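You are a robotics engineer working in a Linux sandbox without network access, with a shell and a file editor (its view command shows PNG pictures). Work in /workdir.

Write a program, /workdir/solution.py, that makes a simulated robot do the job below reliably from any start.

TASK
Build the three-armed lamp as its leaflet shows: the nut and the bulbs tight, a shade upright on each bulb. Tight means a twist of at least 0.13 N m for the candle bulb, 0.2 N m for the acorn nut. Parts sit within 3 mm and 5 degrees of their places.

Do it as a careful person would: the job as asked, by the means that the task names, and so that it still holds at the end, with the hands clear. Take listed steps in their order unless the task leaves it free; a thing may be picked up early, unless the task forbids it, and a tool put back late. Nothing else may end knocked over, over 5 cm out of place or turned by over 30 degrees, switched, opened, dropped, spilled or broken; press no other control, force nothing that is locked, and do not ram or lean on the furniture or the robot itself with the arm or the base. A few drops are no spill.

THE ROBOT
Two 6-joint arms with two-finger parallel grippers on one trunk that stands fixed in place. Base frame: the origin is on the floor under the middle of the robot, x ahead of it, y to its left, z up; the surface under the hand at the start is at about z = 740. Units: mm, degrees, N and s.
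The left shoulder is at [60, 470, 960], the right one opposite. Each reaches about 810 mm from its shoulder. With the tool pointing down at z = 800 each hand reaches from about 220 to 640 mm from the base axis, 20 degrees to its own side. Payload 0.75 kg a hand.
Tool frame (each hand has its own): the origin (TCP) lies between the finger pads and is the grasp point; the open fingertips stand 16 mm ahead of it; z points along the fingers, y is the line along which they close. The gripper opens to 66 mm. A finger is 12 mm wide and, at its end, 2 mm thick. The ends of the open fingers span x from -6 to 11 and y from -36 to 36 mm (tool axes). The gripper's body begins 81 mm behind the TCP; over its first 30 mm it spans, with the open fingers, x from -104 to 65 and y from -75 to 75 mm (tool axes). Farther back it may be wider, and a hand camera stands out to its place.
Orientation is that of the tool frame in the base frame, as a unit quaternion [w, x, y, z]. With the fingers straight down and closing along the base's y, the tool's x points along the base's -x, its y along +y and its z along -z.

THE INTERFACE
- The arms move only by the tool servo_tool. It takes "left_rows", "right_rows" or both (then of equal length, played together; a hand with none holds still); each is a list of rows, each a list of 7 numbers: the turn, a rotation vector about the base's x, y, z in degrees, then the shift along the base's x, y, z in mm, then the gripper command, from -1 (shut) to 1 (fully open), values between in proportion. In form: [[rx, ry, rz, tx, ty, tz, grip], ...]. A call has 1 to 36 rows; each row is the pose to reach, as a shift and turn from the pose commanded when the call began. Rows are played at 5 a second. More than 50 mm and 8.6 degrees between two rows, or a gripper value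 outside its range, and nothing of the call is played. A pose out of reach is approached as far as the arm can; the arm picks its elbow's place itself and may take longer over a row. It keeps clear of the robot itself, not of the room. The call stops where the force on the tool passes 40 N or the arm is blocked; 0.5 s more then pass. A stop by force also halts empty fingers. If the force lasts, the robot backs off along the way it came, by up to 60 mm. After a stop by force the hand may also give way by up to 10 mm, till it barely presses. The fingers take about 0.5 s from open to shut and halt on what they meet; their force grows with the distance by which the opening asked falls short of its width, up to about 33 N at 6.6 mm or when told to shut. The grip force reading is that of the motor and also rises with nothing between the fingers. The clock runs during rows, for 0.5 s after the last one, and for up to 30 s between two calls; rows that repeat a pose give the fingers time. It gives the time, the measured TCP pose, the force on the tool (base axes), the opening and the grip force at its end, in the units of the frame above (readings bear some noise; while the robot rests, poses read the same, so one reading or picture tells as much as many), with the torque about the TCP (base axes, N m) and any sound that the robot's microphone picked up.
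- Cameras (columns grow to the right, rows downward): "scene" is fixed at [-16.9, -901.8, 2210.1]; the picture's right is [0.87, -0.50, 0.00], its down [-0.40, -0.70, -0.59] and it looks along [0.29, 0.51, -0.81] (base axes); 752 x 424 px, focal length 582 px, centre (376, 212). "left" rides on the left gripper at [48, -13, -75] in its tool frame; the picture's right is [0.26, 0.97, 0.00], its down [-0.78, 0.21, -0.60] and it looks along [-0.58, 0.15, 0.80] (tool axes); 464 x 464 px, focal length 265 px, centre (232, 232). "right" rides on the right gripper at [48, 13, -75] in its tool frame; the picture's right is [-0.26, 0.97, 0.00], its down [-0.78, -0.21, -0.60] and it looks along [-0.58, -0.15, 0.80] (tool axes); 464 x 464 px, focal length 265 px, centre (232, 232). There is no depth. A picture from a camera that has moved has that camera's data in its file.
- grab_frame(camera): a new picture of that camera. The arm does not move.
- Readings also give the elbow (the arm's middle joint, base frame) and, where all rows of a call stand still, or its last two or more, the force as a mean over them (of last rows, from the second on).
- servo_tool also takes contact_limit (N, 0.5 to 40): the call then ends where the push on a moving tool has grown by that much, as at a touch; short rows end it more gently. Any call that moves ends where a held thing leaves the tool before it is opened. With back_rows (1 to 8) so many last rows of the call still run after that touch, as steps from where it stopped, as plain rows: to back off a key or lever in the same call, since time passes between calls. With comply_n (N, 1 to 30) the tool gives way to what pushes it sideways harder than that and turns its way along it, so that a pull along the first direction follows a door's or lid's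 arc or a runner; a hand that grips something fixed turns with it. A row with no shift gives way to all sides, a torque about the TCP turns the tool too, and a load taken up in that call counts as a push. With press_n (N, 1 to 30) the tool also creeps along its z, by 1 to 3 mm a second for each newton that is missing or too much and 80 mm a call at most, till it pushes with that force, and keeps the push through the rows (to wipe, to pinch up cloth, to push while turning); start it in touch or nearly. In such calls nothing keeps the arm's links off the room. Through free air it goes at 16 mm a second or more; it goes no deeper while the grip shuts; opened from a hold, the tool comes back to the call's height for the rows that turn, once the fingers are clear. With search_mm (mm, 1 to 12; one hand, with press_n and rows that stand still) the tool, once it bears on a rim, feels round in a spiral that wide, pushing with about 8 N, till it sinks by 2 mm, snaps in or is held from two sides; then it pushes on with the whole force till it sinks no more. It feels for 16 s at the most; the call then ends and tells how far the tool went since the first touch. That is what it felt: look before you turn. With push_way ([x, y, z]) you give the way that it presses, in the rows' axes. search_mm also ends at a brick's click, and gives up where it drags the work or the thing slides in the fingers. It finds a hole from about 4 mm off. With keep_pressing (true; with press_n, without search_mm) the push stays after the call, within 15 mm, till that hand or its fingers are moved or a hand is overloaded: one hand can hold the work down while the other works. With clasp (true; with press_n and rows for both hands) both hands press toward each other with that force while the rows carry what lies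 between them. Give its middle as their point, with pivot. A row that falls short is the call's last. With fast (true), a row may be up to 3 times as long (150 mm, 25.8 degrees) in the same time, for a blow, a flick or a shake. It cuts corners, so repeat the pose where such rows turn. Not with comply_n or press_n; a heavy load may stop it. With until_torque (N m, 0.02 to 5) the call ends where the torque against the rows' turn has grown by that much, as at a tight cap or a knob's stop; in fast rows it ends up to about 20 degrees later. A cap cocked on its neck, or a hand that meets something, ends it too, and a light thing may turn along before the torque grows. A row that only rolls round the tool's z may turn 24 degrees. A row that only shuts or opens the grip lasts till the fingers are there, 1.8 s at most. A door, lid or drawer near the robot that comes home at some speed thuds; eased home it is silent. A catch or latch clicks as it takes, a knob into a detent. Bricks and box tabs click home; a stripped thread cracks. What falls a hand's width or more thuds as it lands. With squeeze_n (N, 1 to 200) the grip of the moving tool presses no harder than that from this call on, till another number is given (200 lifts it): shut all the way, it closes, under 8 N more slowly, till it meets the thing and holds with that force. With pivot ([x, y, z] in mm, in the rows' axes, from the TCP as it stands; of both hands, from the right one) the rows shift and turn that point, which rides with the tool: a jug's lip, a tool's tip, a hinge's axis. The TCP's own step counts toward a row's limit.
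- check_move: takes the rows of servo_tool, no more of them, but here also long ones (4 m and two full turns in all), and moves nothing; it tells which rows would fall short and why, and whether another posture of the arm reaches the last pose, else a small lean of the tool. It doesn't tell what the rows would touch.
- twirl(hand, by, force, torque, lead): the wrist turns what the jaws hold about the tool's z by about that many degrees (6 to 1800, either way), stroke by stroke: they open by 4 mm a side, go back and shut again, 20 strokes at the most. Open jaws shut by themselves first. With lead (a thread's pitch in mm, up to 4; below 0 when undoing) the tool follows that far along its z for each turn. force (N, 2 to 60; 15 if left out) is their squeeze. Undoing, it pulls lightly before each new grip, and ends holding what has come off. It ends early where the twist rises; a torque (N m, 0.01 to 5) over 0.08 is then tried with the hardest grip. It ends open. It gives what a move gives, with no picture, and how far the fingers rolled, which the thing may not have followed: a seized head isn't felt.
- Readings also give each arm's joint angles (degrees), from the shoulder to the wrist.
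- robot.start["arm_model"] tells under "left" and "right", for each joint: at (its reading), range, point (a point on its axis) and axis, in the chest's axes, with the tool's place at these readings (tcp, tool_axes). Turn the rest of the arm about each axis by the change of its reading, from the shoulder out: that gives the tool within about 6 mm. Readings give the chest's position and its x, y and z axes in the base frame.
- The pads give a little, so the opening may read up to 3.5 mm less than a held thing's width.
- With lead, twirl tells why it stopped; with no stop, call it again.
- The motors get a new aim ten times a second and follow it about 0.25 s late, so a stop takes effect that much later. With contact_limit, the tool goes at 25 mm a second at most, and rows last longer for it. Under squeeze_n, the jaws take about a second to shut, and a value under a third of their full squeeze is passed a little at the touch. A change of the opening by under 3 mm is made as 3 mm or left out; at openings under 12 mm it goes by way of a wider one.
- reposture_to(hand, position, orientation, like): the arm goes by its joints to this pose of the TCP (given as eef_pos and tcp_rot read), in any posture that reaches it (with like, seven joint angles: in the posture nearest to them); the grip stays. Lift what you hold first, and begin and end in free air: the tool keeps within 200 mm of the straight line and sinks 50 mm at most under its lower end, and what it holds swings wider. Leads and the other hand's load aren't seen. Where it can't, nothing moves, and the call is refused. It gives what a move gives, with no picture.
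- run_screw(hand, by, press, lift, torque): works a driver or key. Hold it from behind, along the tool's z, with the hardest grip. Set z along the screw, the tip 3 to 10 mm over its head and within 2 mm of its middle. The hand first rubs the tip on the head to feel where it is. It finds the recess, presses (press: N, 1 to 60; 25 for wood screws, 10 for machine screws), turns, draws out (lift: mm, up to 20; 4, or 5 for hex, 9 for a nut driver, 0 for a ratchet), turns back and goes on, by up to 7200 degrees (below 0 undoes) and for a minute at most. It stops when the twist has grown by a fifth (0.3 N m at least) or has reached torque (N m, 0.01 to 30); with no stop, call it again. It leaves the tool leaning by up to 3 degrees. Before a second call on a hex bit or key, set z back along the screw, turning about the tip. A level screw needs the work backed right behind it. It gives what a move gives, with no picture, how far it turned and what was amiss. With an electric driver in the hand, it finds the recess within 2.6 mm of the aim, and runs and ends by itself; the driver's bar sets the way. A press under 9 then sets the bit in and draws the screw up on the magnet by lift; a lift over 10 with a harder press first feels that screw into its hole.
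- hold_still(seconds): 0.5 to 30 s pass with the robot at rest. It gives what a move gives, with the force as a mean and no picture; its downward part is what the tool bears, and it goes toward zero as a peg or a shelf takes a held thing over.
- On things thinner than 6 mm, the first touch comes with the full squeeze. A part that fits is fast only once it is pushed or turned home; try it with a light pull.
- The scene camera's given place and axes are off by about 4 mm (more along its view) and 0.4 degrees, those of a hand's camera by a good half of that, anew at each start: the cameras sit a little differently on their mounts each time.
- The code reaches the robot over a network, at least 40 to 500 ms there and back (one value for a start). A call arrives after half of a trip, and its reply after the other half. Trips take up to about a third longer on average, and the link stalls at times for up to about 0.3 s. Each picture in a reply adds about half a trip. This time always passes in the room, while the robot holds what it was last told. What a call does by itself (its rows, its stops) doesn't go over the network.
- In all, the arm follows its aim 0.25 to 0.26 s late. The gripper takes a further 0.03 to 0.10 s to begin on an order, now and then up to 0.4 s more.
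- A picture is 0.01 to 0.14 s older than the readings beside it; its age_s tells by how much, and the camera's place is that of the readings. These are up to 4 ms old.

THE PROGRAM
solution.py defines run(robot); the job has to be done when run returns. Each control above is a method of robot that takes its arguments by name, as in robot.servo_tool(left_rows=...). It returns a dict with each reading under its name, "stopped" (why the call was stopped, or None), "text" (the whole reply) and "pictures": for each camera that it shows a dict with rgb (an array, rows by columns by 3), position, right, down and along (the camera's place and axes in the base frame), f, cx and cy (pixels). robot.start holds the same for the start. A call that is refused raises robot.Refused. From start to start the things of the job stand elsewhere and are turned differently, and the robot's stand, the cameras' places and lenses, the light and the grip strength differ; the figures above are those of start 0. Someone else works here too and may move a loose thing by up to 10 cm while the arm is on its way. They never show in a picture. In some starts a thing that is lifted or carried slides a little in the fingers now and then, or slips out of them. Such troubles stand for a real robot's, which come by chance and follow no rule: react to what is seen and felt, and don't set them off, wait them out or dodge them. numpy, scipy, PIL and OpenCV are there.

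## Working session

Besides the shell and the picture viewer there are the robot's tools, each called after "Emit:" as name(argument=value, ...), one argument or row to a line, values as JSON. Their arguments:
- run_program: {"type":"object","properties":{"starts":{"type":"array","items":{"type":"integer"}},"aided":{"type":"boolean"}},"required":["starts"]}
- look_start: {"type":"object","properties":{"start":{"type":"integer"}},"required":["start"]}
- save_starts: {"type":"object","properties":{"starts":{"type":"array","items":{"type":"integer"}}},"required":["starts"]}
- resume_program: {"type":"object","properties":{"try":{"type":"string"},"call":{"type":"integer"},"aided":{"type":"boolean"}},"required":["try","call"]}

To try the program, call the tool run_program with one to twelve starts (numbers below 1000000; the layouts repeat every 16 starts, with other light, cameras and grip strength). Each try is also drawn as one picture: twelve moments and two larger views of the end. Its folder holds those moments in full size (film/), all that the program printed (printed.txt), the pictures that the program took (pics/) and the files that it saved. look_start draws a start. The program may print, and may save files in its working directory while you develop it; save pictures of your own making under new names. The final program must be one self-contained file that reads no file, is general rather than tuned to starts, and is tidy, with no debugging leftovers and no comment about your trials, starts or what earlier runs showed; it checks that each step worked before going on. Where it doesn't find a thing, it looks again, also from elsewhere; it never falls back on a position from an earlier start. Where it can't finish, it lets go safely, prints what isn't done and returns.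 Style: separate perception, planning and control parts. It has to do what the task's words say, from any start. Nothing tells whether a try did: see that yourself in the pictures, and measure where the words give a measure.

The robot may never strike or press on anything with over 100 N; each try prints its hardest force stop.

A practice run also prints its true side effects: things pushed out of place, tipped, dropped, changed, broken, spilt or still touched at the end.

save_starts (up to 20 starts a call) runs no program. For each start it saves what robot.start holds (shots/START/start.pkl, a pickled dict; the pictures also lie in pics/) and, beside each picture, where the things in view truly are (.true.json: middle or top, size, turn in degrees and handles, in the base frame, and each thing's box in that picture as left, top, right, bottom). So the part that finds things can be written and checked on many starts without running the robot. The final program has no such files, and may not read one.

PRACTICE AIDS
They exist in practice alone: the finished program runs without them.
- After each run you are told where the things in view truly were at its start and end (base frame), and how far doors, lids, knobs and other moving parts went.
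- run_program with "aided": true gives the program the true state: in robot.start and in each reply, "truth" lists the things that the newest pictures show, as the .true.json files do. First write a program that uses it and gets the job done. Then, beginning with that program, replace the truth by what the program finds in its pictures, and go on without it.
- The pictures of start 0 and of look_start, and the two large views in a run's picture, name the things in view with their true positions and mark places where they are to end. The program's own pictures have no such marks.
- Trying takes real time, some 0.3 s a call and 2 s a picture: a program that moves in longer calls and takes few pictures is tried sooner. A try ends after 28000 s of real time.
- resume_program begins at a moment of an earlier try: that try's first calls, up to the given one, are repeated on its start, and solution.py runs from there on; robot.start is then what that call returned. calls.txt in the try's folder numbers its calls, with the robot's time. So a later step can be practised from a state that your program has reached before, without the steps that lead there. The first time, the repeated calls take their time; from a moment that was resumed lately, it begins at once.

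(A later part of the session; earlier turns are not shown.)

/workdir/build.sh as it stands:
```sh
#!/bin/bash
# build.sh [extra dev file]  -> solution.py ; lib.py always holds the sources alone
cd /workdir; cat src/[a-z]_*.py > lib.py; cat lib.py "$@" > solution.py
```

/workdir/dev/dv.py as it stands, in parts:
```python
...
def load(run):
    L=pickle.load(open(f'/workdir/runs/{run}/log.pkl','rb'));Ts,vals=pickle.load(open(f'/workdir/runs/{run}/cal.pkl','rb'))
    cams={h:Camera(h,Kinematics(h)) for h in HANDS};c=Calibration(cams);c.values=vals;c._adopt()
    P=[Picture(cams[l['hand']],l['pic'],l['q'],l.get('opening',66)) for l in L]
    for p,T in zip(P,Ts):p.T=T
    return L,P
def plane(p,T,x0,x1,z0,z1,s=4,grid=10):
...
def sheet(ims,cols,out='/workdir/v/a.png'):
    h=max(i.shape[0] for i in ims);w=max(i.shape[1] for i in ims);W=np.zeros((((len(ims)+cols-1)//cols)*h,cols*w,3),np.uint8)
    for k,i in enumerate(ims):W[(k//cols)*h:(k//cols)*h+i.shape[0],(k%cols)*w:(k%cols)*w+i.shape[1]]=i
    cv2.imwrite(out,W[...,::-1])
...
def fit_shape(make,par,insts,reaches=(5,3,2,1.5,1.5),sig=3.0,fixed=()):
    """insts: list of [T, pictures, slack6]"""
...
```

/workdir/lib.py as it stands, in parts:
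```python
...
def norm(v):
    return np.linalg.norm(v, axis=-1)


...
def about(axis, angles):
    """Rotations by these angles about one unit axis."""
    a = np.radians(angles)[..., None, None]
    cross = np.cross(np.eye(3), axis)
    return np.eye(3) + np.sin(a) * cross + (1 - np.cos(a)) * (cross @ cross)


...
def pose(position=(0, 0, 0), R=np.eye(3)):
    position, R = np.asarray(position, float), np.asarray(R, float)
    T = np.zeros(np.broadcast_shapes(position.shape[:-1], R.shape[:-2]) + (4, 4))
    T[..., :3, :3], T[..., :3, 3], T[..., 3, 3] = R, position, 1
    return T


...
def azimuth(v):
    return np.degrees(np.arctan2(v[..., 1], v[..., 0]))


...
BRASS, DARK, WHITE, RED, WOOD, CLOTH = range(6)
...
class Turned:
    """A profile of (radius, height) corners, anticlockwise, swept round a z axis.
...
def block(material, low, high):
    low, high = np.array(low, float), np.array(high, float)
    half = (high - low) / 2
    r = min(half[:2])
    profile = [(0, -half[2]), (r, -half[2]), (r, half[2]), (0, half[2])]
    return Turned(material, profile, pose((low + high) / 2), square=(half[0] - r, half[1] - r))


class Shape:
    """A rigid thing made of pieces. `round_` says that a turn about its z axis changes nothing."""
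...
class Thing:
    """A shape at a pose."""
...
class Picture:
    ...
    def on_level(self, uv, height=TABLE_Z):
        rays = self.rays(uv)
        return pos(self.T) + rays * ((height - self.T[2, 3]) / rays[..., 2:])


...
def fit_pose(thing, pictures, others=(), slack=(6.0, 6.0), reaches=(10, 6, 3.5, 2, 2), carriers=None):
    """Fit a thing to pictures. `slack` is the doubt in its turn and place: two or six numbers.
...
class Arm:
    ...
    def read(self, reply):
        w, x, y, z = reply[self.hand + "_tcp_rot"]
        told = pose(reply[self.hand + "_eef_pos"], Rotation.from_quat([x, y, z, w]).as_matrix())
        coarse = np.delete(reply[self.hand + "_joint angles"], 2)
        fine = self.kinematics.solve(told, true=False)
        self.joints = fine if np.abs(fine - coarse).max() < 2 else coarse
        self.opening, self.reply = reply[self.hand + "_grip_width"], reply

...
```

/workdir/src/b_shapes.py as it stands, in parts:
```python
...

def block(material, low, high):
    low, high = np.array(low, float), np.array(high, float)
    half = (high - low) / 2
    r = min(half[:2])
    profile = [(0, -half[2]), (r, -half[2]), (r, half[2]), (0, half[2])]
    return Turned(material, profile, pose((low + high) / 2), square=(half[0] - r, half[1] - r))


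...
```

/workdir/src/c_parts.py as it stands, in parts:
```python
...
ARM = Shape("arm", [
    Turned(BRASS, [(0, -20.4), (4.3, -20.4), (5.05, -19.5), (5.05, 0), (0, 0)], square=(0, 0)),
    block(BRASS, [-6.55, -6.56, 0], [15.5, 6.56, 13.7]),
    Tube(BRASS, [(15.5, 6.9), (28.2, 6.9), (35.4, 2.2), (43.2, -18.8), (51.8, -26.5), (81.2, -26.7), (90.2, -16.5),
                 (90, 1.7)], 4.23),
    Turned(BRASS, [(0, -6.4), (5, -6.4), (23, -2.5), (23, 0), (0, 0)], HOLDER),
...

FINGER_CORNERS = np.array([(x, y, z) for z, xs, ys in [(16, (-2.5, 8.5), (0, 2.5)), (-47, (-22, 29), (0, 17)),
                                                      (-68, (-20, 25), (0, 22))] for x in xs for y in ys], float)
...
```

View /workdir/v/a.png

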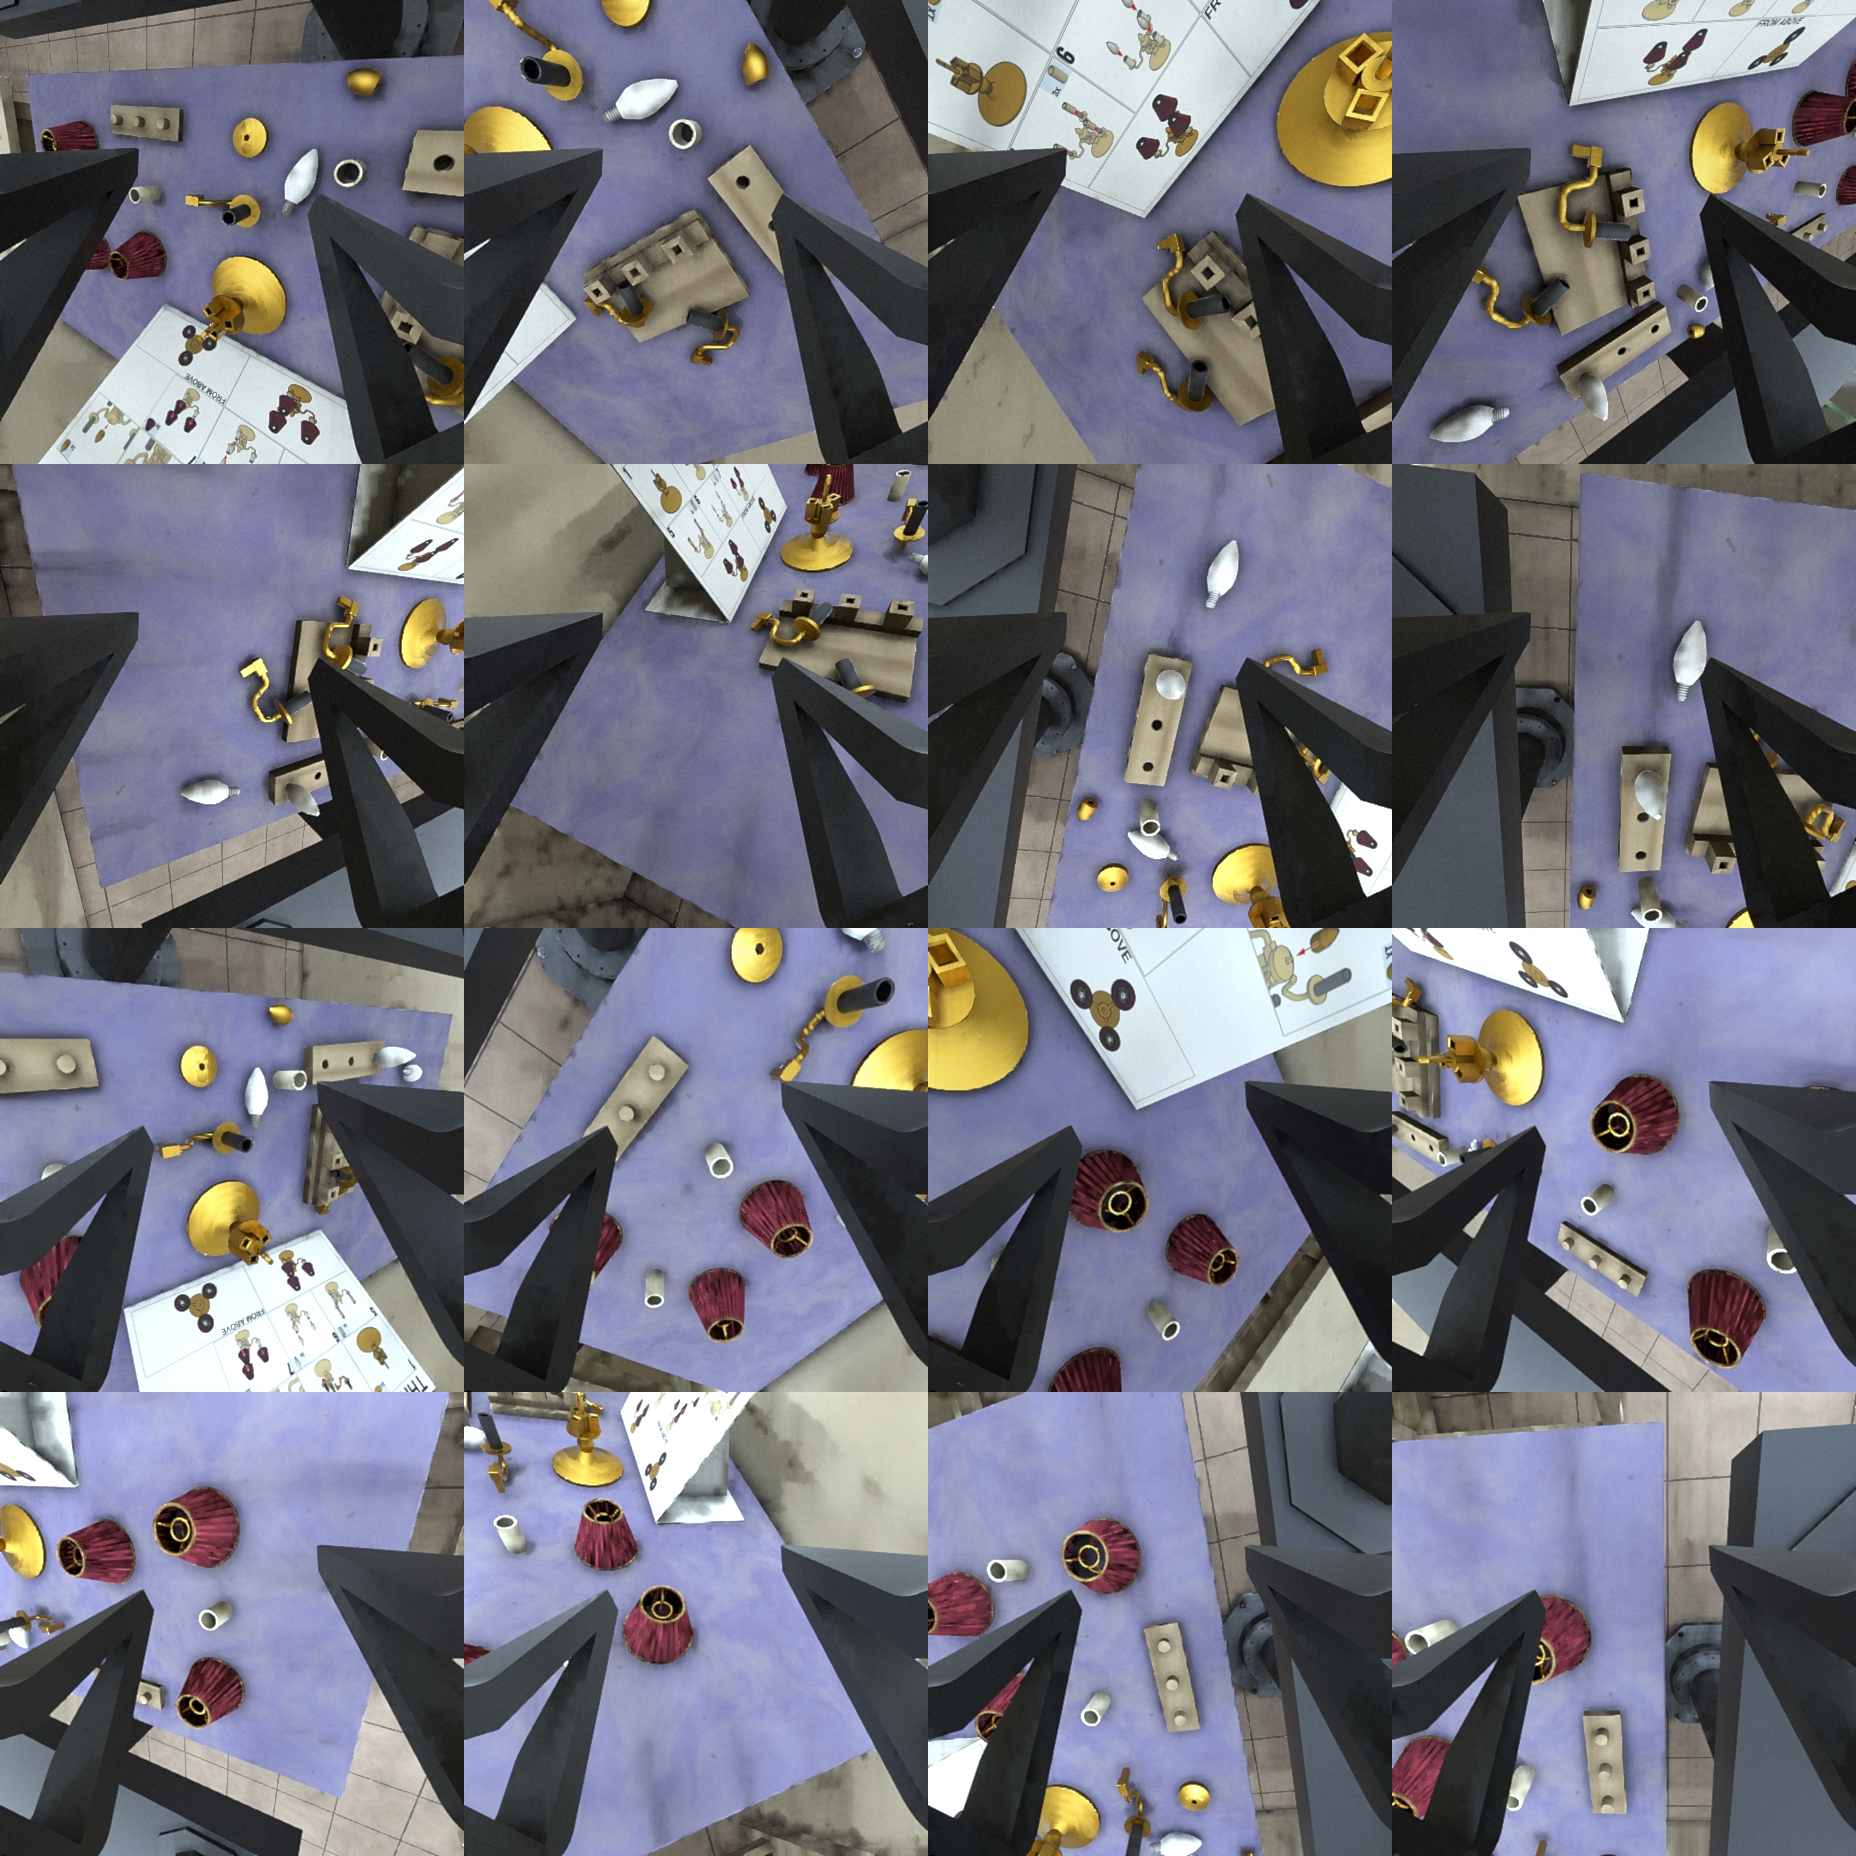

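```bash
cd /workdir; cat > dev/fix1.py <<'E'
from dev.dv import *
L,P=load('006_start9')
top=lambda c,z,yaw=0:pose([c[0],c[1],z],about(Z,yaw)@about(X,-90))
ims=[plane(P[6],top((505,255),z,90),-90,90,-120,120,2.6) for z in(752,794)]+[plane(P[2],top((505,255),794,90),-90,90,-120,120,2.6)]
ims+=[plane(P[12],top((331,269),762,-87+90),-45,45,-120,120,2.6)]
ims+=[plane(P[13],top((320,-235),z,0),-45,45,-120,120,2.6) for z in(752,766)]
im=np.hstack(ims);cv2.imwrite('v/a.png',im[...,::-1])
E
python -m dev.fix1
```

```text
(no output)
```

View /workdir/v/a.png

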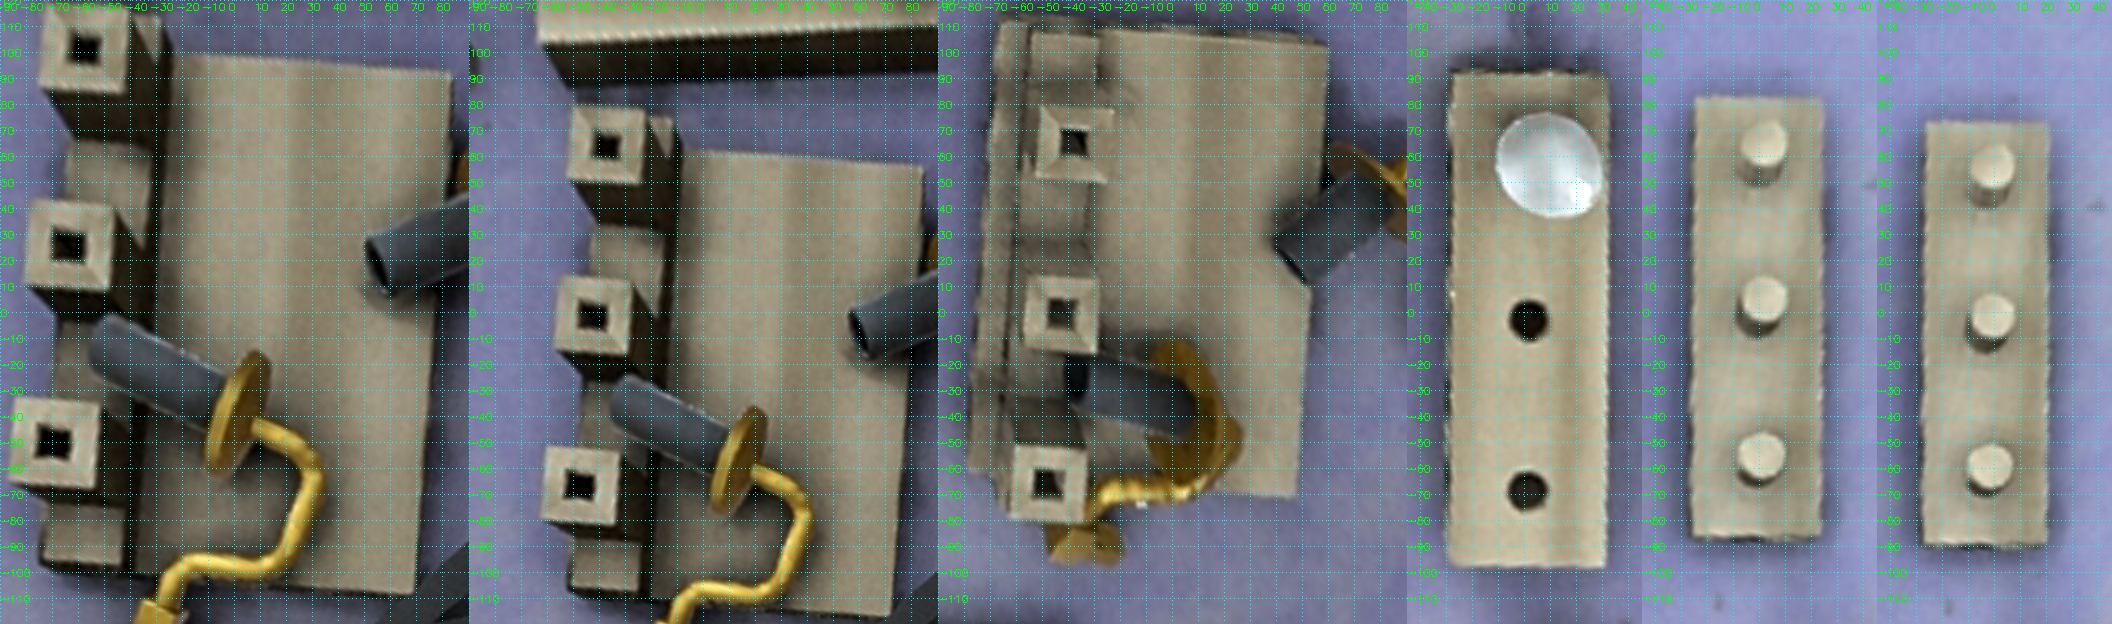

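```bash
cd /workdir; cat > dev/fix2.py <<'E'
from dev.dv import *
L,P=load('006_start9')
def rack(x0=-72.5,x1=72.5,w=100,h=10,bx=-47.5,bw=15,bh=30,ph=54,pw=15,pitch=66):
    return Shape('r',[block(WOOD,[x0,-w,0],[x1,w,h]),block(WOOD,[bx-bw,-w,h],[bx+bw,w,bh])]+[Turned(WOOD,[(0,bh),(pw,bh),(pw,ph),(5.5,ph),(5.5,ph-20),(0,ph-20)],pose([bx,k*pitch,0]),(0,0)) for k in(-1,0,1)],gap=20)
def brack(l=95,w=30,h=22):return Shape('r',[block(WOOD,[-l,-w,0],[l,w,h])],gap=20)
def board(l=85,w=25,h=10,r=9,ph=26,pitch=60):return Shape('r',[block(WOOD,[-l,-w,0],[l,w,h])]+[Turned(WOOD,[(0,h),(r,h),(r,ph),(0,ph)],pose([k*pitch,0,0])) for k in(-1,0,1)],gap=20)
sl=[.3,.3,6,8,8,.3]
fit_shape(rack,defs(rack),[[pose([506,260,740],about(Z,86)),[P[i] for i in(2,4,6,8,10,12,14)],sl]],reaches=(8,5,3,2,1.5),sig=5,fixed=('x0',))
fit_shape(brack,defs(brack),[[pose([333,271,740],about(Z,0+93)@about(Z,0)),[P[i] for i in(0,2,6,8,12,14,1)],sl]],reaches=(8,5,3,2,1.5))
fit_shape(board,defs(board),[[pose([320,-235,740],about(Z,90)),[P[i] for i in(0,1,3,7,13,15)],sl]],reaches=(8,5,3,2,1.5))
a=P[6].on_level(np.array([[178.,105]]))[0];b=P[7].on_level(np.array([[232.,93]]))[0];print(a,b,norm(a-b),azimuth(a-b))
print(P[10].on_level(np.array([[267.,158],[181,147]])),P[11].on_level(np.array([[194.,131],[296,128]])))
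def leaf(w=212,h=300,lean=30):
    p=block(WHITE,[0,-w,0],[3,w,h]);p.place=pose(R=about(Y,lean))@p.place;return Shape('l',[p],gap=40)
T=pose((a+b)/2,about(Z,azimuth(a-b)-90))
best=max(range(15,45,2),key=lambda l:fit_pose(Thing(leaf(lean=l),T),P,slack=(.1,.1),reaches=(2,)).share);print(best)
fit_shape(leaf,dict(w=212.,h=300.,lean=float(best)),[[T,P,sl]],reaches=(8,5,3,2,1.5))
E
python -m dev.fix2
```

```text
x1=71.26(0.21), w=99.57(0.08), h=14.77(0.29), bx=-47.94(0.19), bw=13.73(0.11), bh=28.85(0.33), ph=53.03(0.30), pw=14.08(0.07), pitch=65.85(0.10) inl 0.76
   [509.36 260.16 740.54] [-0.05  0.15 85.64]
l=94.69(0.13), w=30.02(0.08), h=20.95(0.30) inl 0.86
   [333.34 265.98 740.53] [ 0.01  0.11 92.56]
l=84.44(0.15), w=24.89(0.07), h=10.48(0.31), r=8.07(0.10), ph=24.99(0.36), pitch=57.69(0.18) inl 0.92
   [ 319.56 -236.19  740.65] [-0.14 -0.16 89.66]
[689.01 232.78 740.  ] [ 674.85 -180.03  740.  ] 413.0566638894903 88.03506850601805
[[688.62 230.82 740.  ]
 [879.47 229.3  740.  ]] [[ 679.37 -180.56  740.  ]
 [ 906.56 -189.77  740.  ]]
29
w=209.53(0.09), h=300.00(3.00), lean=29.63(0.31) inl 0.85
   [680.84  26.75 743.65] [-0.09  0.01 -2.1 ]
```

```bash
cd /workdir; python - <<'E'
s=open('src/c_parts.py').read()
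s=s.replace('''FINGER_CORNERS =''','''HOLDER_ON_PAN = Shape("holder", ARM.pieces[3:], gap=5.0)

ARM_RACK = Shape("arm rack", [
    block(WOOD, [-72, -99.6, 0], [71.5, 99.6, 15]), block(WOOD, [-61.8, -99.6, 15], [-34.2, 99.6, 29.4]),
    *(Turned(WOOD, [(0, 29.4), (14.1, 29.4), (14.1, 53.6), (5.5, 53.6), (5.5, 32), (0, 32)], pose([-48, y, 0]), (0, 0))
      for y in (-66, 0, 66))], gap=12.0)

BULB_RACK = Shape("bulb rack", [block(WOOD, [-94.7, -30, 0], [94.7, 30, 21.5])], gap=10.0)

SLEEVE_BOARD = Shape("sleeve board", [
    block(WOOD, [-84.5, -25, 0], [84.5, 25, 11]),
    *(Turned(WOOD, [(0, 11), (8.1, 11), (8.1, 25.6), (0, 25.6)], pose([x, 0, 0])) for x in (-58, 0, 58))], gap=10.0)

LEAFLET = Shape("leaflet", [
    block(WHITE, [0, -209.5, 0], [3, 209.5, 297], pose([0, 0, 3.6], about(Y, 30))),
    block(WHITE, [0, -209.5, 0], [220, 209.5, 3])], gap=25.0)

FINGER_CORNERS =''')
open('src/c_parts.py','w').write(s)
s=open('src/b_shapes.py').read()
s=s.replace("def block(material, low, high):","def block(material, low, high, place=pose()):").replace("profile, pose((low + high) / 2), square","profile, place @ pose((low + high) / 2), square")
open('src/b_shapes.py','w').write(s)
E
./build.sh; cat >> dev/dv.py <<'E'
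PAL=np.array([[255,200,0],[0,0,255],[255,255,255],[255,0,0],[140,90,40],[0,90,0]],np.float32)
def classview(p):
    im=np.clip(p.classes@PAL,0,255).astype(np.uint8);im[p.fingers]//=3;return im
E
python - <<'E'
from dev.dv import *
ims=[];c=[]
for r,i in(('006_start9',0),('006_start1',6),('006_start3',13),('006_start6',6),('006_start10',8)):
    L,P=load(r);ims.append(P[i].rgb);c.append(classview(P[i]))
sheet([cv2.resize(i,(380,380),interpolation=cv2.INTER_AREA) for i in ims+c],5)
E
```

```text
(no output)
```

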